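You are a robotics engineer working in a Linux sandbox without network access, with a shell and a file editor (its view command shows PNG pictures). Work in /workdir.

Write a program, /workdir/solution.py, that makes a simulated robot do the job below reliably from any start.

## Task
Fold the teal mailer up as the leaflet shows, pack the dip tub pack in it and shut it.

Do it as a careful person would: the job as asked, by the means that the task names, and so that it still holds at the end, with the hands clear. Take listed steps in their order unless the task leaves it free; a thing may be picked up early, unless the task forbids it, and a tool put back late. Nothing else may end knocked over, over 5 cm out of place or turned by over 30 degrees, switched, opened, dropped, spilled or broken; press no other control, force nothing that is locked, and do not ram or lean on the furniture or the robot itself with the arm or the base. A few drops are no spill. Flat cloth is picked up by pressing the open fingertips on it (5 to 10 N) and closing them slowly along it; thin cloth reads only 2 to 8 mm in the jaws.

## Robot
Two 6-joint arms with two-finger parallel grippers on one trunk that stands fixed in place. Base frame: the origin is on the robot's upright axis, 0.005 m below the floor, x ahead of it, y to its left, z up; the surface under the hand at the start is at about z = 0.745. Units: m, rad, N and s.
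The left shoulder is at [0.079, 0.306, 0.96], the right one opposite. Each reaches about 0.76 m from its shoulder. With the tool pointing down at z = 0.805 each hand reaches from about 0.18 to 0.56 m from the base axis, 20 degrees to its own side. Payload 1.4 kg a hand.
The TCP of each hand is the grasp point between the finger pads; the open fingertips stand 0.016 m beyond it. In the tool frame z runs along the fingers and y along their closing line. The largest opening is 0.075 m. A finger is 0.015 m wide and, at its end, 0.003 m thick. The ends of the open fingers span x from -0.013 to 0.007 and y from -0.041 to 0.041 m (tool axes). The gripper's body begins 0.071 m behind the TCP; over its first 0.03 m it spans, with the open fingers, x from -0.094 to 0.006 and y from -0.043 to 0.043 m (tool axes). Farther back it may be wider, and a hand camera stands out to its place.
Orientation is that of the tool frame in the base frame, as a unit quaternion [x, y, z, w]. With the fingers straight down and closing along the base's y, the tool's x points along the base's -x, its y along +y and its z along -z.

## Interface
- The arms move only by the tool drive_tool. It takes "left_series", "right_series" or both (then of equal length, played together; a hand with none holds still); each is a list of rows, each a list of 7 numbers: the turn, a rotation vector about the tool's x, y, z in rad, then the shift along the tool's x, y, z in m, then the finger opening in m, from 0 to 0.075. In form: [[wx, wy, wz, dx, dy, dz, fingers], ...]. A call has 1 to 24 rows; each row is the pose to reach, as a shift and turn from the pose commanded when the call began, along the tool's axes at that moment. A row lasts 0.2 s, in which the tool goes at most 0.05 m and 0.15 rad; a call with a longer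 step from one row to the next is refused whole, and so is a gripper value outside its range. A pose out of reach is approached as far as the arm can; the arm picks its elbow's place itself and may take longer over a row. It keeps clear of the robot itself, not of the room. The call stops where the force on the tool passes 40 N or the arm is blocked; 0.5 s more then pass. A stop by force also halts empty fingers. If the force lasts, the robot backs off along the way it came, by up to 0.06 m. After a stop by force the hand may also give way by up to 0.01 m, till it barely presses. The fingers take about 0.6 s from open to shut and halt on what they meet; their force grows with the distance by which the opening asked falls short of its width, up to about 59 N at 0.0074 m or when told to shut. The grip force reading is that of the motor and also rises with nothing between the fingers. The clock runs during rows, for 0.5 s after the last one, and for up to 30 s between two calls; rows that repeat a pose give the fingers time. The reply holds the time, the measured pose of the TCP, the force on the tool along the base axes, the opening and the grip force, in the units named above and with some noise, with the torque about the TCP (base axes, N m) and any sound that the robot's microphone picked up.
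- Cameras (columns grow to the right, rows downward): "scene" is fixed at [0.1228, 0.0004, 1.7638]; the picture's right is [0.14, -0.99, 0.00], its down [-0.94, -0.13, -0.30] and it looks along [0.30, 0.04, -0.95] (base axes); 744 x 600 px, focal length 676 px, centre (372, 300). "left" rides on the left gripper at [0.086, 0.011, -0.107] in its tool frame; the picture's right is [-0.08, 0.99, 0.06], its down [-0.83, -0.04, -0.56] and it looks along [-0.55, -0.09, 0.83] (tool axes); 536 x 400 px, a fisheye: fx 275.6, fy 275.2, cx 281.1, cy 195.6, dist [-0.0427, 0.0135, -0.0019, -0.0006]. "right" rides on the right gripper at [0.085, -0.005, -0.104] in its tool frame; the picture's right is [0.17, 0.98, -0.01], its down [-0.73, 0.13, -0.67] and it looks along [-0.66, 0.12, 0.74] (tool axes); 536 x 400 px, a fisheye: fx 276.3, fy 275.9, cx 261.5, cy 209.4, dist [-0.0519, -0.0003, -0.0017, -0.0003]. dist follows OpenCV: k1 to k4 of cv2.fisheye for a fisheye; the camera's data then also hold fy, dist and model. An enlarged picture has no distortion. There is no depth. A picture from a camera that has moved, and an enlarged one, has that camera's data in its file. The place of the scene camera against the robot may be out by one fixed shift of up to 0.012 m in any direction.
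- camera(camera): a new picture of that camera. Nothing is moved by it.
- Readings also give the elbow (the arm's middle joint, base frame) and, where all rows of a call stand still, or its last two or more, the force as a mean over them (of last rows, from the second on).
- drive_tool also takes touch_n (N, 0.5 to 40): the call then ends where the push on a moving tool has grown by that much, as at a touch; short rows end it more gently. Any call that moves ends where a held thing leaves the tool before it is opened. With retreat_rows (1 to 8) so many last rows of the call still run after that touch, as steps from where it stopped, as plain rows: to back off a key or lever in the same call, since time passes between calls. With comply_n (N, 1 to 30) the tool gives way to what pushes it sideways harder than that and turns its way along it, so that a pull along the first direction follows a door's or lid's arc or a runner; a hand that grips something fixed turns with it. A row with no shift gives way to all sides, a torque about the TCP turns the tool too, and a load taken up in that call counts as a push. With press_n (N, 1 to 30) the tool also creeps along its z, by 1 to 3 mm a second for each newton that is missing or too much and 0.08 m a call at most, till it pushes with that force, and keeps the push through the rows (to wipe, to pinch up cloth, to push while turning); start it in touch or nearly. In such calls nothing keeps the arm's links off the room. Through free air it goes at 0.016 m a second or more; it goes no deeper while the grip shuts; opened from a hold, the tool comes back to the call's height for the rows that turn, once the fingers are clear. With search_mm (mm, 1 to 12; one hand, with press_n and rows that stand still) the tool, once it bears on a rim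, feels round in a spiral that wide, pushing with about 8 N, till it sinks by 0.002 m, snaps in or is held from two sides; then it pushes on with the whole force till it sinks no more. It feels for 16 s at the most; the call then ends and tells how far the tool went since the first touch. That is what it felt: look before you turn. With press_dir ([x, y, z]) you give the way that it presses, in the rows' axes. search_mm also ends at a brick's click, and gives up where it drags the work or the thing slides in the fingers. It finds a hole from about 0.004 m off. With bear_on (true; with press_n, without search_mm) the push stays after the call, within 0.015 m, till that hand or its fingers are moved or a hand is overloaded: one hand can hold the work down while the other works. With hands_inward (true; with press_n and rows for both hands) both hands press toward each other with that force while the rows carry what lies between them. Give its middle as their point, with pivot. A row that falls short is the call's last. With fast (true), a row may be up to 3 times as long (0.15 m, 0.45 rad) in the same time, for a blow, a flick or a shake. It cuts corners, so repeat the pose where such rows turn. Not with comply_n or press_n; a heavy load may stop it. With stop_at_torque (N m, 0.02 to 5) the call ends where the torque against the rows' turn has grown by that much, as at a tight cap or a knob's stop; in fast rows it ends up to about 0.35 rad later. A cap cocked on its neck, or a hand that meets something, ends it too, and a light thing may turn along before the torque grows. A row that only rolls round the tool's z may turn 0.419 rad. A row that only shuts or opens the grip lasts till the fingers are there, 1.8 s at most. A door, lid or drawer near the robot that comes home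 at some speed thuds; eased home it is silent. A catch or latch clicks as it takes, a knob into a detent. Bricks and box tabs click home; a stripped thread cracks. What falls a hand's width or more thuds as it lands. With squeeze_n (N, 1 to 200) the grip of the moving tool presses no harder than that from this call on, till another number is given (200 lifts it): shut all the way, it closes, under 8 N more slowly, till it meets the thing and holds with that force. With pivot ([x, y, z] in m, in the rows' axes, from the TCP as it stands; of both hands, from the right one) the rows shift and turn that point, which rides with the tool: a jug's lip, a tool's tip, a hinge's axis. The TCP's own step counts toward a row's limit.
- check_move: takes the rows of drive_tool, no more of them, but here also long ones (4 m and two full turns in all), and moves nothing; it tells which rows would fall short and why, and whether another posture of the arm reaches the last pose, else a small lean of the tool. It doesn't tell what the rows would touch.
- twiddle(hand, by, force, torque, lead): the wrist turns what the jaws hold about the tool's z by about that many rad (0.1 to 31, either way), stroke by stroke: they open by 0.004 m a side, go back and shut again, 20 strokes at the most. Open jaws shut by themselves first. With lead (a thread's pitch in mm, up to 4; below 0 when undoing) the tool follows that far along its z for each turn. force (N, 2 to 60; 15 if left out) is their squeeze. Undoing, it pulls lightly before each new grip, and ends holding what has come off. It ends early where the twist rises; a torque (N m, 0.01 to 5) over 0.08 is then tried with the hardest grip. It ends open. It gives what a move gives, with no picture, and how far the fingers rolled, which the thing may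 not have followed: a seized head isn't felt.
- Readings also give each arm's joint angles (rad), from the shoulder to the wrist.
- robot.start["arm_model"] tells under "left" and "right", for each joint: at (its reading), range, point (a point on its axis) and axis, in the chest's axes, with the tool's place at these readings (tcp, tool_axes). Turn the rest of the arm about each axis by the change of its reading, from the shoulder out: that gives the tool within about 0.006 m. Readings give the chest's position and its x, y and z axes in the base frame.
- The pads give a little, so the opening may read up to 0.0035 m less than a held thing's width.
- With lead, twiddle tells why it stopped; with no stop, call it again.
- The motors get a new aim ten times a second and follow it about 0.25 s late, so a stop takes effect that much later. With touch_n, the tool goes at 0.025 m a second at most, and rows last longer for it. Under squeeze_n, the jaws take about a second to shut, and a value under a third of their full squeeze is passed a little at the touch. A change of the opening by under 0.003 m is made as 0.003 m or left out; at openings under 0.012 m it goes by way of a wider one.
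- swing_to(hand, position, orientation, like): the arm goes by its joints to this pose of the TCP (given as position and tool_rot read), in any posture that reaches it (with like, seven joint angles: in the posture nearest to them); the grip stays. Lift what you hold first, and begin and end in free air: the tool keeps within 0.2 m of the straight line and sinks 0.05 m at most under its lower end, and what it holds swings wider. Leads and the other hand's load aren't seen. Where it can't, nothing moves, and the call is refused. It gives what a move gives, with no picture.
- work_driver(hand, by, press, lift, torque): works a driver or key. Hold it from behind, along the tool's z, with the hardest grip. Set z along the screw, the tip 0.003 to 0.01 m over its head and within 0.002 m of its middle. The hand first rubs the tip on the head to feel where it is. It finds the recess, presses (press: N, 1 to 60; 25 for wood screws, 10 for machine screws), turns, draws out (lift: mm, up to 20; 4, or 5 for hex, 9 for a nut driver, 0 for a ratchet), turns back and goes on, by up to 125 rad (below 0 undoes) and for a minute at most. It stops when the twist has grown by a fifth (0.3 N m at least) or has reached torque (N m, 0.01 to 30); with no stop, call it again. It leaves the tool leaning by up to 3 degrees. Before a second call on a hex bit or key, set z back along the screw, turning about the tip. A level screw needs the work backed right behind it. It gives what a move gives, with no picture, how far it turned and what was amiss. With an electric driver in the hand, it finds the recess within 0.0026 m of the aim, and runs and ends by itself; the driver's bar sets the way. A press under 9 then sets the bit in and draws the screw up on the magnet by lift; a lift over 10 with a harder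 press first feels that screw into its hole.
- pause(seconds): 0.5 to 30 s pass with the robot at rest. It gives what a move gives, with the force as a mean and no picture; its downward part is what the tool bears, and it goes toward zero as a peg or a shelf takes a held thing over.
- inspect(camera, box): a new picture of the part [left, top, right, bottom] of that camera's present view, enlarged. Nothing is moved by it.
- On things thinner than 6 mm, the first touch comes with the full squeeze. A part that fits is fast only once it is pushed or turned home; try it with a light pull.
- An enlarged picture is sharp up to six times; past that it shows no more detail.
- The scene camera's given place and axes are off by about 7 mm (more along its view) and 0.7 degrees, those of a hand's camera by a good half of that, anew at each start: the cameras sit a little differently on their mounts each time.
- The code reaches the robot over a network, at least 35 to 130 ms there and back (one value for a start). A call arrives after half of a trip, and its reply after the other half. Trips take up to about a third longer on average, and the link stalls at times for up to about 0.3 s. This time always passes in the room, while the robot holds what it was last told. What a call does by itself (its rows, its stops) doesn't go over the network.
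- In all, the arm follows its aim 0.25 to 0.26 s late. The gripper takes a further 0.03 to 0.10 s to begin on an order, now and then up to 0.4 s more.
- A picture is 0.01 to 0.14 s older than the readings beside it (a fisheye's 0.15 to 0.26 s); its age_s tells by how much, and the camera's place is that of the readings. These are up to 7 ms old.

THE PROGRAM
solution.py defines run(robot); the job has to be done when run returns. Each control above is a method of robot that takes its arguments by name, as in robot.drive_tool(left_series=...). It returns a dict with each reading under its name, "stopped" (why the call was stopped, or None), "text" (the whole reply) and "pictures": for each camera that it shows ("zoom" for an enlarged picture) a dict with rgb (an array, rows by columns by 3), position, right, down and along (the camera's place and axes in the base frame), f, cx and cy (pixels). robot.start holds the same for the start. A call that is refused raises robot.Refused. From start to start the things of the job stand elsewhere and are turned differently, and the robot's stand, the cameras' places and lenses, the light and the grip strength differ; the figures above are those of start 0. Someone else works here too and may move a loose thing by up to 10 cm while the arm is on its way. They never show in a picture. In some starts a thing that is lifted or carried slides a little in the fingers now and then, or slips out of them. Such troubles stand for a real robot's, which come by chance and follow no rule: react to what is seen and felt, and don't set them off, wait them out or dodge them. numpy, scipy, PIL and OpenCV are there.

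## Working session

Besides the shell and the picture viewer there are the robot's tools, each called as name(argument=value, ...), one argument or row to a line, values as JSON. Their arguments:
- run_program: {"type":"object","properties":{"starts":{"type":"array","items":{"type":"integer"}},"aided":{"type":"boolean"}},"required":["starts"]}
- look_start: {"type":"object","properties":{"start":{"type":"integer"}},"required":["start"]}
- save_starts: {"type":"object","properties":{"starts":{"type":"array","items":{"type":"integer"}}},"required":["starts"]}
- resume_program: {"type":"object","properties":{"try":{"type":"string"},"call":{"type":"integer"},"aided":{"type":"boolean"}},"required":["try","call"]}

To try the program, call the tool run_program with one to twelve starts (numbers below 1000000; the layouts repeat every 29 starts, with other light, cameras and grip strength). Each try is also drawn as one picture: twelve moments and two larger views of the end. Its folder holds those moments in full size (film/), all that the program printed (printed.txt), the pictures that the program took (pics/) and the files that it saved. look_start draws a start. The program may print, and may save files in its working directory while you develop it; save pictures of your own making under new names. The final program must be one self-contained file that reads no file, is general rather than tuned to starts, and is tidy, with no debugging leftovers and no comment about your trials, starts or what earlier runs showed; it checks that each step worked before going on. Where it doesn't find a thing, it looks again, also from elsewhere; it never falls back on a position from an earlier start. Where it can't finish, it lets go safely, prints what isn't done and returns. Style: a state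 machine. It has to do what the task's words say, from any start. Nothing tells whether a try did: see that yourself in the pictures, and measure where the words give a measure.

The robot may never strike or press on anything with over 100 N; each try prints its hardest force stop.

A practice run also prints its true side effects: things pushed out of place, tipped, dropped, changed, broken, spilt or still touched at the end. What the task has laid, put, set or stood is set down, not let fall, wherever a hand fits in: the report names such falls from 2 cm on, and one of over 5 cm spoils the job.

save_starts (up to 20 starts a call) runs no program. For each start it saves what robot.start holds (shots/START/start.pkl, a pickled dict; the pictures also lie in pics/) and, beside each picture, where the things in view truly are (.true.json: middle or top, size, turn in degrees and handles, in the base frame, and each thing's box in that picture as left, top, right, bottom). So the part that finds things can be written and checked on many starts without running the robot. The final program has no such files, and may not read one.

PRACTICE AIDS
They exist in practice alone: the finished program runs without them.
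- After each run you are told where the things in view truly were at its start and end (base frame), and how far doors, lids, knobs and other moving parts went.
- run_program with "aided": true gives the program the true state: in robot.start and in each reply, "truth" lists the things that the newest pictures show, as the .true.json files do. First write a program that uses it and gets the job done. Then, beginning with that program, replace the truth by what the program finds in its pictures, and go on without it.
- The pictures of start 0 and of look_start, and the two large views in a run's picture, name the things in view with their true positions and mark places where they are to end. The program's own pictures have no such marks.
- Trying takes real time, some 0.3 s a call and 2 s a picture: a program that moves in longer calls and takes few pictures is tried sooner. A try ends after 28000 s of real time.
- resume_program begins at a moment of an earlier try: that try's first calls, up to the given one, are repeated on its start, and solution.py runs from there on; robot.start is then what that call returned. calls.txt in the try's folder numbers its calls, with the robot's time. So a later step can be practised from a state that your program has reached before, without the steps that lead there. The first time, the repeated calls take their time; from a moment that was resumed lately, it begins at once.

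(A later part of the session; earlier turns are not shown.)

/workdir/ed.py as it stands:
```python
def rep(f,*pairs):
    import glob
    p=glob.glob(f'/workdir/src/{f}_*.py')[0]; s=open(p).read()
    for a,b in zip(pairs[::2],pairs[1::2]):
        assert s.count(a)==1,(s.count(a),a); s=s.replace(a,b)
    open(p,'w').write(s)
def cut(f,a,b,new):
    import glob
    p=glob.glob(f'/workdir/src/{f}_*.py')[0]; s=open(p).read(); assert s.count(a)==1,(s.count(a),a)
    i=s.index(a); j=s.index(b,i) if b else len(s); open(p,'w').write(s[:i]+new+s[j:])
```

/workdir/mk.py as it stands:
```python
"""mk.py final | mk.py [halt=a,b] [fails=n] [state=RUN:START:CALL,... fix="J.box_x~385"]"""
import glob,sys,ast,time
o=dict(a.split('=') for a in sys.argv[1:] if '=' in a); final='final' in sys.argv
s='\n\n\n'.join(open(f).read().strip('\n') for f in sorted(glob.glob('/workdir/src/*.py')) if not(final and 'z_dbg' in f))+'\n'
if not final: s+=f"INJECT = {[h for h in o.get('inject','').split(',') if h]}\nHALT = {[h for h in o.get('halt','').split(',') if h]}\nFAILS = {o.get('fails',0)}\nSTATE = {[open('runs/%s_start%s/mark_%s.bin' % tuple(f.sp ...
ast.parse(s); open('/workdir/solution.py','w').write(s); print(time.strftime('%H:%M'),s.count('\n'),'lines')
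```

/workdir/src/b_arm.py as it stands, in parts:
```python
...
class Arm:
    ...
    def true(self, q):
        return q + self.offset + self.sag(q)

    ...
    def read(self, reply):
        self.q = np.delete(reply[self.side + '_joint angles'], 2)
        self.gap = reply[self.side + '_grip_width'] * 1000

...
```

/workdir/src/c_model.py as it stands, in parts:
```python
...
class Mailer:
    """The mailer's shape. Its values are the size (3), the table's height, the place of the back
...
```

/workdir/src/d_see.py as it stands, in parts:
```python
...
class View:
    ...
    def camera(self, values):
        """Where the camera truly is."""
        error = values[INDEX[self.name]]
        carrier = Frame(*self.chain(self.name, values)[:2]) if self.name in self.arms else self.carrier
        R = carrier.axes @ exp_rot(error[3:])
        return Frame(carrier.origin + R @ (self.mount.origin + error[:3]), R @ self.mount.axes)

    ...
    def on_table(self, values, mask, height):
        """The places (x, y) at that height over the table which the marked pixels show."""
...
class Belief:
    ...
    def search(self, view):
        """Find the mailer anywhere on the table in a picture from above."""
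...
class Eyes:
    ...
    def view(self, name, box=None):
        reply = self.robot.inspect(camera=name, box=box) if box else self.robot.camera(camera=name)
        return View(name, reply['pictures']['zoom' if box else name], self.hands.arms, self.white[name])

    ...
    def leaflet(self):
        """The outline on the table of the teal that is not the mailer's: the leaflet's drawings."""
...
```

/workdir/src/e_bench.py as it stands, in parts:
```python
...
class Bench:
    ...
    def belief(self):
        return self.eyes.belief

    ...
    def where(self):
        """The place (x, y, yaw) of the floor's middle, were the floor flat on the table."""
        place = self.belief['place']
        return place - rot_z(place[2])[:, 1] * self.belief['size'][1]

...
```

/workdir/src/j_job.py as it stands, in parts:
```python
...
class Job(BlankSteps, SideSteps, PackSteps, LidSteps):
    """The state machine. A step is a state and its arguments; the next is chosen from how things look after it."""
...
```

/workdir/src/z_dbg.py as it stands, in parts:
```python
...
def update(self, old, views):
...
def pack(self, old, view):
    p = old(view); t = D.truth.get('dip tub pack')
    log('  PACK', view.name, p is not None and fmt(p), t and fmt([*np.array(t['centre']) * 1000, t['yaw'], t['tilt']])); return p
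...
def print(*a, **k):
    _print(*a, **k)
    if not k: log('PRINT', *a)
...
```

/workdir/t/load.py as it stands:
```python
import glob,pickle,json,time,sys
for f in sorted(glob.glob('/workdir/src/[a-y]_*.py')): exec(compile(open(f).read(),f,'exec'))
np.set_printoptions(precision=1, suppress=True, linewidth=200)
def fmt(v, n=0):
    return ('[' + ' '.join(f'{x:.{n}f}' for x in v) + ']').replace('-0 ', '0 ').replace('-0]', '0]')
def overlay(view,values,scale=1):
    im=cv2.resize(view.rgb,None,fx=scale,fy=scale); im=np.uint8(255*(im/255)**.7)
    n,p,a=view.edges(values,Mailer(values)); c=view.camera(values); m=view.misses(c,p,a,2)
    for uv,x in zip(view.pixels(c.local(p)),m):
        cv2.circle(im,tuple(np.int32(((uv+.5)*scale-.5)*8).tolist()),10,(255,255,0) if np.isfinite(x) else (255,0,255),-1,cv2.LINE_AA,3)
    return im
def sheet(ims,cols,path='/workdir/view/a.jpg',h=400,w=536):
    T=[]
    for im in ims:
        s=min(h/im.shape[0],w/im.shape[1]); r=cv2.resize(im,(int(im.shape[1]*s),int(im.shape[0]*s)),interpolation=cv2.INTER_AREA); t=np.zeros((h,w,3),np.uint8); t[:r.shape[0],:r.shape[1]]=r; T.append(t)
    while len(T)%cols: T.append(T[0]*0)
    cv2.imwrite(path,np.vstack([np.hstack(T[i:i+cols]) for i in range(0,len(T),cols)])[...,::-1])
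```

View /workdir/runs/094_start35/pics/047_scene.png

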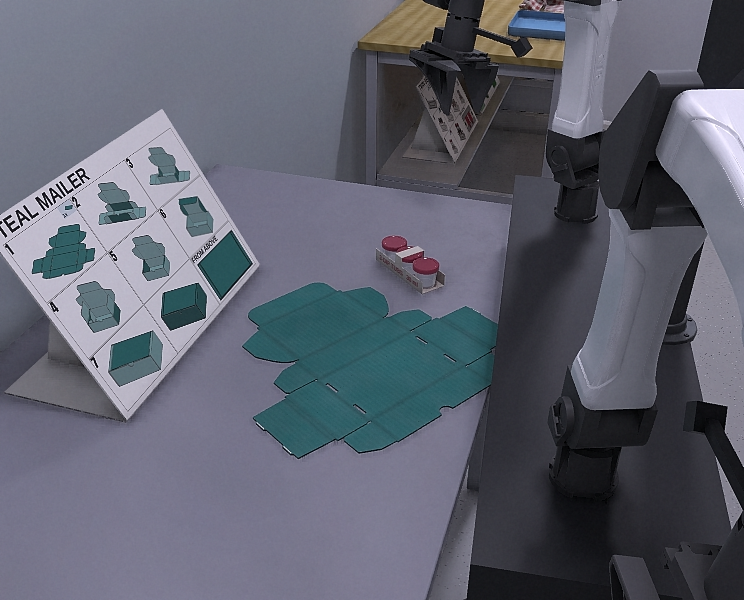

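```bash
cd /workdir && cat src/d_see.py
```

```text
FINGERTIP = vec(5.2, 39, -0.8)                      # the corner of an open finger that its camera sees last

# Balls (x, y, z, radius) that cover a finger, and the hand with its camera.
FINGER_BALLS = vec((0, 2, -6, 7), (-6, 3, -18, 12), (-15, 4, -34, 19), (-22, 8, -62, 28), (-65, 6, -68, 26))
HAND_BALLS = vec((-44, 0, -108, 60), (-44, 0, -165, 42), (88, 0, -124, 21), (58, 0, -135, 13), (30, 0, -145, 13))

# All that is estimated, with its spread before the first picture: the mailer's shape, the shift and turn of each
# camera, and for each arm those of its shoulder, its joints' offsets and their play from one look to the next.
ARM_ERRORS = ('base', 'joints', 'play')
PLAY = vec(2.5, 1.2, 1.5, 3, 2.5, 2.5) / 1000
ON_TABLE = (0.2, 0.2, 0.2)
SPREADS = {'size': (6, 5, 5), 'table': (10,), 'place': (20, 20, 3), 'lift': ON_TABLE,
           **{hinge: (0.3,) for hinge in PANELS[1:]},
           'scene': (14, 10, 11, 0.009, 0.012, 0.008),
           **{side: (0.4, 0.4, 0.4, 0.005, 0.005, 0.005) for side in SIDES},
           **{side + ' base': (12, 3.5, 3, 0.005, 0.007, 0.001) for side in SIDES},
           **{side + ' joints': (0.012, 0.009, 0.01, 0.035, 0.035, 0.035) for side in SIDES},
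           **{side + ' play': PLAY for side in SIDES}}
INDEX = dict(zip(SPREADS, np.split(np.arange(sum(map(len, SPREADS.values()))),
                                   np.cumsum([len(spread) for spread in SPREADS.values()]))))
SHAPE = INDEX['scene'][0]                           # so many values describe the mailer
USUAL_TILT = -0.012                                 # of the shoulders, about y


def colours(rgb):
    """How teal each pixel is (teal is above zero), and which pixels are red or glare on red."""
    red, green, blue = cv2.split(cv2.GaussianBlur(np.float32(rgb), (0, 0), 0.7))
    deep = (red > 1.45 * green + 10) & (blue > 0.8 * green)
    pink = (red > 1.1 * green + 8) & (blue > green)
    glare = np.minimum(red, blue) > max(205, 1.25 * np.percentile(red, 80))
    patches = cv2.connectedComponents(np.uint8(deep | pink | glare))[1]
    return (green + blue - 2 * red) / (green + blue + 24) - 0.25, np.isin(patches, patches[deep])


class View:
    """A picture, with the camera that took it and the arms as they stood."""

    def __init__(self, name, picture, arms, white):
        self.name, self.rgb, self.arms = name, picture['rgb'], arms
        self.postures = {side: (arm.q + arm.sag(arm.q), arm.gap) for side, arm in arms.items()}
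        self.focal = vec(picture['f'], picture.get('fy', picture['f']))
        self.centre = vec(picture['cx'], picture['cy']) - 0.5
        self.fisheye = np.r_[1, picture['dist']][::-1] if picture.get('model') == 'fisheye' else None
        eye = vec(*picture['position']) * 1000
        axes = Rotation.from_matrix(np.column_stack([picture[k] for k in ('right', 'down', 'along')])).as_matrix()
        arm = arms.get(name)
        self.carrier = Frame(*arm.chain(arm.q, arm.displaced())[:2]) if arm else Frame(eye, np.eye(3))
        self.mount = Frame(self.carrier.local(eye), self.carrier.axes.T @ axes)
        self.teal, self.red = colours(self.rgb / white)

    def chain(self, side, values):
        base, joints, play = (values[INDEX[name]] for name in parts(side, *ARM_ERRORS))
        return self.arms[side].chain(self.postures[side][0] + joints + play, self.arms[side].displaced(base))

    def camera(self, values):
        """Where the camera truly is."""
        error = values[INDEX[self.name]]
        carrier = Frame(*self.chain(self.name, values)[:2]) if self.name in self.arms else self.carrier
        R = carrier.axes @ exp_rot(error[3:])
        return Frame(carrier.origin + R @ (self.mount.origin + error[:3]), R @ self.mount.axes)

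    def bulge(self, angle):
        """The fisheye's distortion at that angle from its axis."""
        return np.polyval(self.fisheye, np.minimum(angle, 1.4) ** 2)

    def pixels(self, points):
        """The pixels of points given in the camera's own axes."""
        if self.fisheye is None:
            return points[..., :2] / np.maximum(points[..., 2:], 1e-3) * self.focal + self.centre
        r = np.hypot(points[..., 0], points[..., 1]) + 1e-12
        angle = np.arctan2(r, points[..., 2])
        return points[..., :2] * (angle * self.bulge(angle) / r)[..., None] * self.focal + self.centre

    def on_table(self, values, mask, height):
        """The places (x, y) at that height over the table which the marked pixels show."""
        camera, level = self.camera(values), values[INDEX['table']] + height
        flat = (np.argwhere(cv2.erode(np.uint8(mask), np.ones((3, 3))))[:, ::-1] - self.centre) / self.focal
        r = np.linalg.norm(flat, axis=1) + 1e-12
        angle = np.arctan(r)
        for _ in range(0 if self.fisheye is None else 12):
            angle = r / self.bulge(angle)
        rays = np.c_[flat * (np.sin(angle) / r)[:, None], np.cos(angle)] @ camera.axes.T
        places = camera.origin[:2] + rays[:, :2] * ((level - camera.origin[2]) / np.minimum(rays[:, 2:], -0.01))
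        return places[np.all(np.abs(places - (600, 50)) < (450, 600), 1)]

    def sample(self, image, pixels):
        return cv2.remap(image, np.float32(pixels), None, cv2.INTER_LINEAR, borderMode=cv2.BORDER_REPLICATE)

    def balls(self, values):
        """Balls (x, y, z, radius) that cover both arms."""
        balls = []
        for side, (_, gap) in self.postures.items():
            tip, R, joints, _ = self.chain(side, values)
            finger = FINGER_BALLS + (0, gap / 2, 0, 0)
            hand = np.vstack([finger, finger * (1, -1, 1, 1), HAND_BALLS[:2 if side == self.name else None]])
            links = np.vstack([np.linspace(joints[i], joints[i + 1], count) for i, count in enumerate((2, 7, 7, 2, 2))])
            balls += [np.c_[tip + hand[:, :3] @ R.T, hand[:, 3]], np.c_[links, np.full(len(links), 48)]]
        return np.vstack(balls)

    def sees(self, values, points):
        """Which points lie in the picture and are hidden neither by the arms nor by the robot's shelf."""
        camera, balls = self.camera(values), self.balls(values)
        local = camera.local(points)
        pixels, distance = self.pixels(local), np.linalg.norm(local, axis=1)
        centres = camera.local(balls[:, :3])
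        along = local @ centres.T / distance[:, None]
        hidden = (dots(centres, centres) - along ** 2 < balls[:, 3] ** 2) & (along > 0) & (along < distance[:, None])
        rise = (880 - points[:, 2]) / max(camera.origin[2] - self.arms['left'].table, 1)
        shelf = (self.name == 'scene') & (points[:, 0] + rise * (camera.origin[0] - points[:, 0]) < 165)
        framed = np.all((pixels > 4) & (pixels < vec(*self.rgb.shape[1::-1]) - 5), 1) & (local[:, 2] > 0.6 * distance)
        return framed & ~hidden.any(1) & ~shelf

    def edges(self, values, mailer):
        """The numbers, points and ways outward of the mailer's edge samples that this picture should show."""
        points, across, shown = mailer.edges(self.camera(values).origin, self.focal[0])
        numbers = np.flatnonzero(shown)[self.sees(values, points[shown])]
        return numbers, points[numbers], across[numbers]

    def misses(self, camera, points, across, reach):
        """How far outward of each point the nearest end of teal lies; infinite where there is none in reach."""
        if not len(points):
            return np.zeros(0)
        pixels = self.pixels(camera.local(points))
        way = self.pixels(camera.local(points + across)) - pixels
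        steps = np.linspace(-1, 1, 61) * np.reshape(reach, (-1, 1))
        teal = self.sample(self.teal, pixels[:, None] + steps[..., None] * way[:, None])
        before, after = teal[:, :-1], teal[:, 1:]
        ends = steps[:, :-1] + np.diff(steps) * before / np.maximum(before - after, 1e-6)
        ends = np.where((before > 0) & (after <= 0), ends, np.inf)
        return ends[np.arange(len(ends)), np.abs(ends).argmin(1)]

    def fingertip(self, image, tip):
        """The pixel at which the dark finger ends that should end at tip (tool axes)."""
        pixel, root = self.pixels(self.mount.local(vec(tip, tip + (-4, 2 * np.sign(tip[1]), -12))))
        along = unit(pixel - root)
        s, t = np.mgrid[-45:30:0.25, -40:40:0.25]
        grid = pixel + s[..., None] * along + t[..., None] * (-along[1], along[0])
        patch = self.sample(image, grid)
        dark = np.percentile(patch[:40], 10)
        level = dark + 0.35 * (np.percentile(patch[-100:], 20) - dark)
        for _ in range(2):
            labels = cv2.connectedComponents(np.uint8(patch < level))[1]
            finger = labels == np.bincount(labels[:40].ravel(), minlength=2)[1:].argmax() + 1
            end = finger & (s > s[finger].max() - 2.5)
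            beside = (np.hypot(s - s[end].mean(), t - t[end].mean()) < 6) & ~finger
            level = dark + 0.45 * (np.median(patch[beside]) - dark)
        return grid[end].mean(0)


def white_of(rgb):
    """The colour cast of a picture of the mostly grey room."""
    pixels = rgb[::4, ::4].reshape(-1, 3).astype(float)
    pixels = pixels[(pixels.min(1) > 40) & (pixels.min(1) > 0.55 * pixels.max(1))]
    return np.median(pixels / pixels.mean(1, keepdims=True), 0)


def mount_shift(views):
    """How far a hand's camera sits from its given place, from where its pictures show the open fingertips."""
    view, tips = views[0], FINGERTIP * vec((1, 1, 1), (1, -1, 1))
    image = cv2.GaussianBlur(np.float32(np.percentile([v.rgb[..., 1] for v in views], 75, axis=0)), (0, 0), 0.6)
    found = np.array([view.fingertip(image, tip) for tip in tips])
    return least_squares(lambda shift: (view.pixels(view.mount.local(tips - shift)) - found).ravel(), np.zeros(3)).x


class Belief:
    """A Gaussian estimate of the mailer's shape and of how far the cameras and the joints' readings are off."""

    def __init__(self):
        self.cov = np.diag(np.concatenate(list(SPREADS.values())) ** 2)
        self.values = np.zeros(len(self.cov))
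        self.values[:7] = *USUAL_SIZE, USUAL_TABLE, 400, 0, -90
        self.values[[INDEX[side + ' base'][4] for side in SIDES]] = USUAL_TILT
        self.slop = dict.fromkeys(PANELS[1:], 0.3)

    def __getitem__(self, name):
        return self.values[INDEX[name]].squeeze()[()]

    def expect(self, name, value, spread):
        """Forget what was known of a quantity and take it to be about this."""
        i = INDEX[name]
        self.values[i], self.cov[i], self.cov[:, i] = value, 0, 0
        self.loosen(name, spread)

    def loosen(self, name, spread):
        self.cov[INDEX[name], INDEX[name]] += np.square(spread)

    def fold(self, hinges, angles, slop):
        """Take these hinges to stand at these angles, and to move by about slop from one look to the next."""
        for hinge, angle in np.broadcast(hinges, angles):
            self.values[INDEX[hinge]], self.slop[hinge] = angle, slop

    def put(self, floor, shift, turn):
        """Take the mailer's floor to lie in that frame, give or take so many millimetres and degrees."""
        x, y, z = floor.world([0, self['size'][1], 0]) - self['table'] * UP
        yaw, roll, pitch = Rotation.from_matrix(floor.axes).as_euler('ZYX', degrees=True)
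        self.expect('place', (x, y, yaw), (shift, shift, turn))
        lifted = z > 3, abs(pitch) > 1, z > 3
        self.expect('lift', (z - 1.5, -pitch, -roll), np.where(lifted, (shift, turn, turn), ON_TABLE))

    def slopes(self, view, values, moves, points, across):
        """How each value moves edge points outward in a picture; moves tells that for the mailer's own."""
        camera, slopes = view.camera(values), np.zeros((len(points), len(values)))
        slopes[:, :SHAPE] = np.einsum('kij,ij->ik', moves, across)
        levers = np.cross(points - camera.origin, across)
        for i in np.concatenate([INDEX[name] for name in (view.name, *parts(view.name, *ARM_ERRORS)) if name in INDEX]):
            moved = view.camera(values + 1e-4 * np.eye(len(values))[i])
            turn = (moved.axes @ camera.axes.T)[(2, 0, 1), (1, 2, 0)]
            slopes[:, i] = -(across @ (moved.origin - camera.origin) + levers @ turn) / 1e-4
        return slopes

    def fit(self, views):
        """The values and covariance that lay the mailer's edges on those of the pictures."""
        values, known = self.values, np.linalg.inv(self.cov)
        for doubt in (2.5, 2.5, 2, 1.5, 1, 0.7, 0.45, 0.3, 0.15, 0.07, 0, 0):
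            mailer = Mailer(values)
            moves = ([Mailer(values[:SHAPE] + 0.01 * row).points for row in np.eye(SHAPE)] - mailer.points) * 100
            weight, pull = known, known @ (self.values - values)
            for view in views:
                camera, (numbers, points, across) = view.camera(values), view.edges(values, mailer)
                slopes = self.slopes(view, values, moves[:, numbers], points, across)
                pixel = np.linalg.norm(points - camera.origin, axis=1) / view.focal[0]
                reach = 2.5 + pixel + doubt * np.sqrt(dots(slopes @ self.cov, slopes))
                misses = np.minimum(view.misses(camera, points, across, reach), reach)
                trust = slopes.T * ((1 - (misses / reach) ** 2) / (0.3 * reach + pixel)) ** 2
                weight, pull = weight + trust @ slopes, pull + trust @ misses
            values = values + np.linalg.solve(weight, pull)
        return values, np.linalg.inv(weight)

    def agreement(self, views, values, reach=2):
        """For each panel, how many of its edge samples the pictures should show and how many they do."""
        mailer, counts = Mailer(values), np.zeros((2, len(PANELS)))
        for view in views:
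            numbers, points, across = view.edges(values, mailer)
            found = np.isfinite(view.misses(view.camera(values), points, across, reach))
            counts += [np.bincount(EDGE_PANEL[chosen], minlength=len(PANELS)) for chosen in (numbers, numbers[found])]
        return counts

    def score(self, views, values, reach):
        shown, found = self.agreement(views, values, reach).sum(1)
        return found - 0.6 * (shown - found)

    def scan(self, views, values, hinge):
        """How much better the pictures are met with this hinge at quite another angle, and that angle."""
        step = {'back': 2, 'lid': 2.5, 'outer': 3}.get(hinge.split()[-1], 5)
        trial, gains = values.copy(), []
        for angle in np.arange(-2 * step, 125, step):
            trial[INDEX[hinge]] = angle
            gains.append((self.score(views, trial, 4) - min(abs(angle - self[hinge]) / self.slop[hinge], 8), angle))
        return max(gains)[0] - self.score(views, values, 4), max(gains)[1]

    def update(self, views):
        """Take in new pictures if they show the mailer, and tell whether they do."""
        for side in SIDES:
            self.expect(side + ' play', 0, PLAY)
        for hinge, slop in self.slop.items():
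            self.expect(hinge, self[hinge], slop)
        guess = deepcopy(self)
        for _ in range(5):
            values, cov = guess.fit(views)
            shown, found = guess.agreement(views, values) @ CARRIES.T
            doubtful = [hinge for hinge, missed, met in zip(PANELS, shown - found, found)
                        if self.slop.get(hinge, 0) >= 1 and missed > max(3, 0.6 * met)]
            scans = [(*guess.scan(views, values, hinge), hinge) for hinge in doubtful]
            gain, angle, hinge = max(scans, default=(0, 0, 0))
            if gain < 4:
                break
            guess.expect(hinge, angle, 3)
        if found[0] < 20 + 0.5 * shown[0]:
            return False
        self.values, self.cov = values, cov
        return True

    def support(self, views, hinges, angles):
        """How well the pictures can be met with these hinges at about these angles."""
        guess = deepcopy(self)
        guess.fold(hinges, angles, 4)
        guess.update(views)
        return guess.score(views, guess.values, 2)

    def search(self, view):
        """Find the mailer anywhere on the table in a picture from above."""
        cell, camera, level = 4, view.camera(self.values), self['table']
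        grid = np.mgrid[0:1000:cell, -600:700:cell].transpose(1, 2, 0)
        points = np.c_[grid.reshape(-1, 2), np.full(grid.size // 2, level)]
        teal = view.sample(view.teal, view.pixels(camera.local(points)).reshape(grid.shape))
        votes = np.float32(np.where(teal > 0, 1, -1) * view.sees(self.values, points).reshape(teal.shape))
        span = 72 if self['back'] > 45 else 180
        for turns in (np.arange(-span, span, 4), np.arange(-6, 7)):
            tries = []
            for turn in turns:
                values = self.values.copy()
                values[INDEX['place'][2]] += turn
                shadow = np.zeros((151, 151), np.float32)
                for corners in Mailer(values).corners:
                    rays = corners - camera.origin
                    cast = corners + rays * (level - corners[:, 2:]) / rays[:, 2:]
                    cv2.fillPoly(shadow, [np.int32((cast[:, :2] - self['place'][:2])[:, ::-1] / cell + 75.5)], 1)
                scores = cv2.filter2D(votes, -1, shadow, borderType=cv2.BORDER_CONSTANT)
                tries.append((scores.max(), *points[scores.argmax(), :2], values[INDEX['place'][2]]))
            self.expect('place', max(tries)[1:], (15, 15, 3))


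class Eyes:
    """Takes pictures and keeps the belief, and with it the arms' calibration, up to date."""

    def __init__(self, robot, hands):
        self.robot, self.hands, self.belief = robot, hands, Belief()
        self.white = {name: white_of(picture['rgb']) for name, picture in robot.start['pictures'].items()}
        self.overview = View('scene', robot.start['pictures']['scene'], hands.arms, self.white['scene'])

    def view(self, name, box=None):
        reply = self.robot.inspect(camera=name, box=box) if box else self.robot.camera(camera=name)
        return View(name, reply['pictures']['zoom' if box else name], self.hands.arms, self.white[name])

    def hidden_by(self, side, posture):
        """How much of the work place an arm, in that posture, would hide from the scene camera."""
        view = copy(self.overview)
        view.postures = {side: (posture, 75)}
        return np.sum(~view.sees(self.belief.values, np.mgrid[240:640:40, -300:420:40, 750:751].reshape(3, -1).T))

    def close_up(self, values):
        """The scene camera's picture of the mailer, enlarged."""
        view = self.overview
        pixels = view.pixels(view.camera(values).local(Mailer(values).points))
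        box = np.clip([pixels.min(0) - 30, pixels.max(0) + 30], 0, view.rgb.shape[1::-1])
        return self.view('scene', box.astype(int).ravel().tolist() if np.all(box[1] - box[0] > 60) else None)

    def adopt(self, belief):
        self.belief = belief
        for side, arm in self.hands.arms.items():
            base, joints, play = (belief[name] for name in parts(side, *ARM_ERRORS))
            arm.recalibrate(joints + play / 2, base, belief['table'])

    def take_in(self, views):
        if not self.belief.update(views):
            raise Trouble('the mailer does not look as expected')
        self.adopt(self.belief)

    def look(self, shift=4, hinges=(), choices=()):
        """Measure the mailer, which may have shifted by some millimetres; choices are likely angles of the hinges."""
        self.belief.loosen('place', (shift, shift, shift / 3))
        views = [self.close_up(self.belief.values), *map(self.view, SIDES)]
        if choices:
            self.belief.fold(hinges, max(choices, key=partial(self.belief.support, views, hinges)), 4)
        self.take_in(views)

    def find(self, view, shapes):
        """Seek the mailer all over a picture; shapes are the ways (hinges, angles, pitch) in which it may lie."""
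        guesses = [deepcopy(self.belief) for _ in shapes]
        for guess, (hinges, angles, pitch) in zip(guesses, shapes):
            guess.fold(hinges, angles, 8 if np.any(angles) else 2)
            guess.expect('lift', (0, pitch, 0), ON_TABLE + vec(0, pitch / 10, 0))
            guess.search(view)
            guess.update([view])
        best = max(guesses or [deepcopy(self.belief)], key=lambda guess: guess.score([view], guess.values, 3))
        best.search(view)
        found = best.update([self.close_up(best.values) if view.name == 'scene' else view])
        if found:
            self.adopt(best)
        return found

    def calibrate(self, pairs):
        """Learn the errors of both arms from pairs of their pictures of the flat blank."""
        for views in zip(*pairs):
            self.belief.values[INDEX[views[0].name][:3]] = mount_shift(views)
        for pair in pairs:
            self.take_in(pair)

    def pack(self, view):
        """The place (x, y, yaw) of the pack, if the picture shows all its red lids."""
        red = view.on_table(self.belief.values, view.red, 37)
        for middle in red[::len(red) // 8 + 1]:
            near = np.float32(red[np.linalg.norm(red - middle, axis=1) < 140])
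            (x, y), sides, yaw = cv2.minAreaRect(near)
            if 115 < max(sides) < 150 and 33 < min(sides) < 58:
                return vec(x, y, yaw + 90 * np.argmax(sides))
        return None

    def leaflet(self):
        """The outline on the table of the teal that is not the mailer's: the leaflet's drawings."""
        values = self.belief.values
        teal = self.overview.on_table(values, self.overview.teal > 0, 30)[::7]
        blank = cv2.convexHull(np.float32(Mailer(values).points[:, :2]))
        others = [p for p in teal if p[0] > self.belief['place'][0] and cv2.pointPolygonTest(blank, p, True) < -25]
        far_behind = (2000, 0)
        return cv2.convexHull(np.float32([*others, far_behind]))
```

```bash
cd /workdir && python3 - <<'E'
from ed import *
rep('d','''        values = self.belief.values
        teal = self.overview.on_table(values, self.overview.teal > 0, 30)[::7]
        blank = cv2.convexHull(np.float32(Mailer(values).points[:, :2]))
''','''        values, height = self.belief.values, 30
        teal = self.overview.on_table(values, self.overview.teal > 0, height)[::7]
        edges = Mailer(values).points
        rays = self.overview.camera(values).origin - edges
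        blank = cv2.convexHull(np.float32(edges[:, :2] + rays[:, :2] * height / rays[:, 2:]))
''')
E
cat > t/first.py <<'E'
exec(open('/workdir/t/load.py').read())
class Fake: Refused=KeyError
for n in map(int,sys.argv[1:]):
    s=pickle.load(open(f'shots/{n}/start.pkl','rb')); T={t['name']:t for f in sorted(glob.glob(f'shots/{n}/pics/*.true.json')) for t in json.load(open(f))['things']}
    r=Fake(); r.start=s; r.camera=lambda camera:s; J=Job(r); e=J.eyes
    e.overview=e.view('scene'); e.belief.search(e.overview); ok=e.belief.update([e.overview]); lf=e.leaflet(); m=T['teal mailer']; p=e.pack(e.overview); t=T.get('dip tub pack'); L=T.get('mailer leaflet')
    print(n,n%29,'ok' if ok else 'BAD',fmt(J.where()-(*np.array(m['centre'][:2])*1000,m['yaw'])),fmt(e.belief['size']),'pack',p is not None and t and fmt(p[:2]-np.array(t['centre'][:2])*1000),'leaf',fmt(lf[:,0][lf[:,0,0].argmin()]),L and fmt(np.array(L['centre'][:2])*1000),'cam',fmt(np.array(s['pictures']['scene']['position'])*1000))
E
```

```text
(no output)
```

save_starts(
  starts=[200,201,202,203,204,205,206,207,208,209,210,211,212,213,214,215,216,217,218,219],
)

```text
shots/200: start.pkl, pics/000_scene.true.json, pics/000_right.true.json, pics/000_left.true.json
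shots/201: start.pkl, pics/000_scene.true.json, pics/000_right.true.json, pics/000_left.true.json
shots/202: start.pkl, pics/000_scene.true.json, pics/000_right.true.json, pics/000_left.true.json
shots/203: start.pkl, pics/000_scene.true.json, pics/000_right.true.json, pics/000_left.true.json
shots/204: start.pkl, pics/000_scene.true.json, pics/000_right.true.json, pics/000_left.true.json
shots/205: start.pkl, pics/000_scene.true.json, pics/000_right.true.json, pics/000_left.true.json
shots/206: start.pkl, pics/000_scene.true.json, pics/000_right.true.json, pics/000_left.true.json
shots/207: start.pkl, pics/000_scene.true.json, pics/000_right.true.json, pics/000_left.true.json
shots/208: start.pkl, pics/000_scene.true.json, pics/000_right.true.json, pics/000_left.true.json
shots/209: start.pkl, pics/000_scene.true.json, pics/000_right.true.json, pics/000_left.true.json
shots/210: start.pkl, pics/000_scene.true.json, pics/000_right.true.json, pics/000_left.true.json
shots/211: start.pkl, pics/000_scene.true.json, pics/000_right.true.json, pics/000_left.true.json
shots/212: start.pkl, pics/000_scene.true.json, pics/000_right.true.json, pics/000_left.true.json
shots/213: start.pkl, pics/000_scene.true.json, pics/000_right.true.json, pics/000_left.true.json
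shots/214: start.pkl, pics/000_scene.true.json, pics/000_right.true.json, pics/000_left.true.json
shots/215: start.pkl, pics/000_scene.true.json, pics/000_right.true.json, pics/000_left.true.json
shots/216: start.pkl, pics/000_scene.true.json, pics/000_right.true.json, pics/000_left.true.json
shots/217: start.pkl, pics/000_scene.true.json, pics/000_right.true.json, pics/000_left.true.json
shots/218: start.pkl, pics/000_scene.true.json, pics/000_right.true.json, pics/000_left.true.json
shots/219: start.pkl, pics/000_scene.true.json, pics/000_right.true.json, pics/000_left.true.json
```

save_starts(
  starts=[220,221,222,223,224,225,226,227,228,229,230,231,232,233,234,235,236,237,238,35],
)

```text
shots/220: start.pkl, pics/000_scene.true.json, pics/000_right.true.json, pics/000_left.true.json
shots/221: start.pkl, pics/000_scene.true.json, pics/000_right.true.json, pics/000_left.true.json
shots/222: start.pkl, pics/000_scene.true.json, pics/000_right.true.json, pics/000_left.true.json
shots/223: start.pkl, pics/000_scene.true.json, pics/000_right.true.json, pics/000_left.true.json
shots/224: start.pkl, pics/000_scene.true.json, pics/000_right.true.json, pics/000_left.true.json
shots/225: start.pkl, pics/000_scene.true.json, pics/000_right.true.json, pics/000_left.true.json
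shots/226: start.pkl, pics/000_scene.true.json, pics/000_right.true.json, pics/000_left.true.json
shots/227: start.pkl, pics/000_scene.true.json, pics/000_right.true.json, pics/000_left.true.json
shots/228: start.pkl, pics/000_scene.true.json, pics/000_right.true.json, pics/000_left.true.json
shots/229: start.pkl, pics/000_scene.true.json, pics/000_right.true.json, pics/000_left.true.json
shots/230: start.pkl, pics/000_scene.true.json, pics/000_right.true.json, pics/000_left.true.json
shots/231: start.pkl, pics/000_scene.true.json, pics/000_right.true.json, pics/000_left.true.json
shots/232: start.pkl, pics/000_scene.true.json, pics/000_right.true.json, pics/000_left.true.json
shots/233: start.pkl, pics/000_scene.true.json, pics/000_right.true.json, pics/000_left.true.json
shots/234: start.pkl, pics/000_scene.true.json, pics/000_right.true.json, pics/000_left.true.json
shots/235: start.pkl, pics/000_scene.true.json, pics/000_right.true.json, pics/000_left.true.json
shots/236: start.pkl, pics/000_scene.true.json, pics/000_right.true.json, pics/000_left.true.json
shots/237: start.pkl, pics/000_scene.true.json, pics/000_right.true.json, pics/000_left.true.json
shots/238: start.pkl, pics/000_scene.true.json, pics/000_right.true.json, pics/000_left.true.json
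shots/35: start.pkl, pics/000_scene.true.json, pics/000_right.true.json, pics/000_left.true.json
```

```bash
cd /workdir && export OMP_NUM_THREADS=1; python3 t/first.py $(seq 200 219) > /tmp/f1 2>&1 & python3 /workdir/t/first.py $(seq 220 238) 35 > /tmp/f2 2>&1; wait; cat /tmp/f1 /tmp/f2
```

```text
200 26 ok [13 -6 0] [100 55 56] pack [13 -6] leaf [702 -55] None cam [222 -57 1794]
201 27 ok [4 -10 -1] [103 50 54] pack [3 -11] leaf [748 -105] None cam [265 -315 1766]
202 28 ok [8 -2 -1] [98 55 54] pack [2 -9] leaf [739 -136] None cam [432 549 1545]
203 0 ok [-6 -3 0] [101 57 60] pack [-5 -6] leaf [682 222] None cam [278 -202 1757]
204 1 ok [-8 -5 0] [97 52 54] pack [-6 -8] leaf [647 -19] None cam [86 -257 1785]
205 2 ok [-2 10 0] [101 55 52] pack False leaf [731 101] None cam [-50 1112 2023]
206 3 ok [7 -9 0] [100 56 64] pack [2 -10] leaf [768 -59] None cam [320 -266 1699]
207 4 ok [-5 -9 0] [100 58 55] pack False leaf [581 229] None cam [131 649 1514]
208 5 ok [-1 7 0] [99 56 58] pack [1 7] leaf [707 71] None cam [192 -158 1791]
209 6 ok [-3 4 0] [92 56 54] pack [-9 2] leaf [582 -180] None cam [232 69 1707]
210 7 ok [1 -17 -1] [101 55 60] pack [0 -16] leaf [720 84] None cam [145 416 2095]
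211 8 ok [-9 -1 0] [98 50 54] pack [-9 -9] leaf [705 565] None cam [266 211 1856]
212 9 ok [9 -5 -2] [98 55 64] pack [3 -8] leaf [779 29] None cam [230 190 1844]
213 10 ok [-5 -10 0] [98 55 57] pack [-4 -9] leaf [632 -89] None cam [151 -165 1679]
214 11 ok [-11 4 1] [100 54 63] pack [-8 6] leaf [616 -60] None cam [174 -92 1787]
215 12 ok [-11 22 1] [94 54 54] pack [-7 24] leaf [766 426] None cam [280 -282 1773]
216 13 ok [-11 15 -1] [99 58 56] pack [-17 13] leaf [591 71] None cam [142 -27 1802]
217 14 ok [2 -2 -1] [101 54 60] pack [-2 -3] leaf [741 59] None cam [297 -138 1796]
218 15 ok [-10 -17 0] [104 55 54] pack [-4 -19] leaf [675 -73] None cam [257 212 1792]
219 16 ok [1 -8 0] [97 59 57] pack [0 -9] leaf [691 -172] None cam [213 -112 1718]
220 17 ok [13 -2 0] [103 53 58] pack False leaf [700 27] None cam [190 629 1570]
221 18 ok [-12 4 1] [97 56 54] pack [-7 8] leaf [661 82] None cam [104 -84 2038]
222 19 ok [2 1 0] [104 54 56] pack [4 -1] leaf [621 90] None cam [203 -16 1784]
223 20 ok [-6 15 1] [95 56 58] pack [-4 14] leaf [784 -45] None cam [284 -215 1770]
224 21 ok [-5 -15 0] [95 60 61] pack [-4 -16] leaf [772 -106] None cam [282 -132 1768]
225 22 ok [5 -9 0] [93 55 54] pack False leaf [597 370] None cam [164 185 1739]
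226 23 ok [-16 5 0] [93 49 57] pack [-14 4] leaf [591 -210] None cam [235 175 1672]
227 24 ok [-13 2 1] [103 57 58] pack [-11 3] leaf [723 -31] None cam [187 -139 1756]
228 25 ok [5 -19 0] [96 50 53] pack False leaf [598 39] None cam [172 63 1678]
229 26 ok [-3 14 0] [101 56 56] pack [-1 12] leaf [689 -42] None cam [258 -301 1744]
230 27 ok [5 -3 0] [102 50 53] pack [4 -7] leaf [747 -102] None cam [299 -172 1667]
231 28 ok [0 1 0] [98 55 54] pack [0 -2] leaf [736 -133] None cam [361 348 1780]
232 0 ok [-6 -1 -1] [100 57 60] pack [-7 -5] leaf [681 222] None cam [162 -110 1758]
233 1 ok [0 -1 0] [96 51 54] pack [0 -2] leaf [654 4] None cam [317 762 1350]
234 2 ok [-5 -16 1] [104 56 54] pack False leaf [735 40] None cam [206 498 2001]
235 3 ok [-3 -3 1] [100 57 64] pack [-2 0] leaf [760 -43] None cam [197 220 1830]
236 4 ok [-17 13 0] [99 58 54] pack [-17 15] leaf [571 242] [679 260] cam [-40 -291 2099]
237 5 ok [-8 20 0] [101 57 58] pack [-5 18] leaf [700 83] None cam [206 -272 1763]
238 6 ok [-1 2 1] [93 56 54] pack [4 -1] leaf [590 -181] None cam [226 107 1700]
35 6 ok [2 -8 0] [94 57 54] pack [2 -16] leaf [593 -184] None cam [153 950 1477]
```

```bash
cd /workdir && python3 mk.py fails=8; df -h /workdir | tail -1
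```

```text
07:11 2042 lines
/dev/vda        252G   12G   70G  15% /
```

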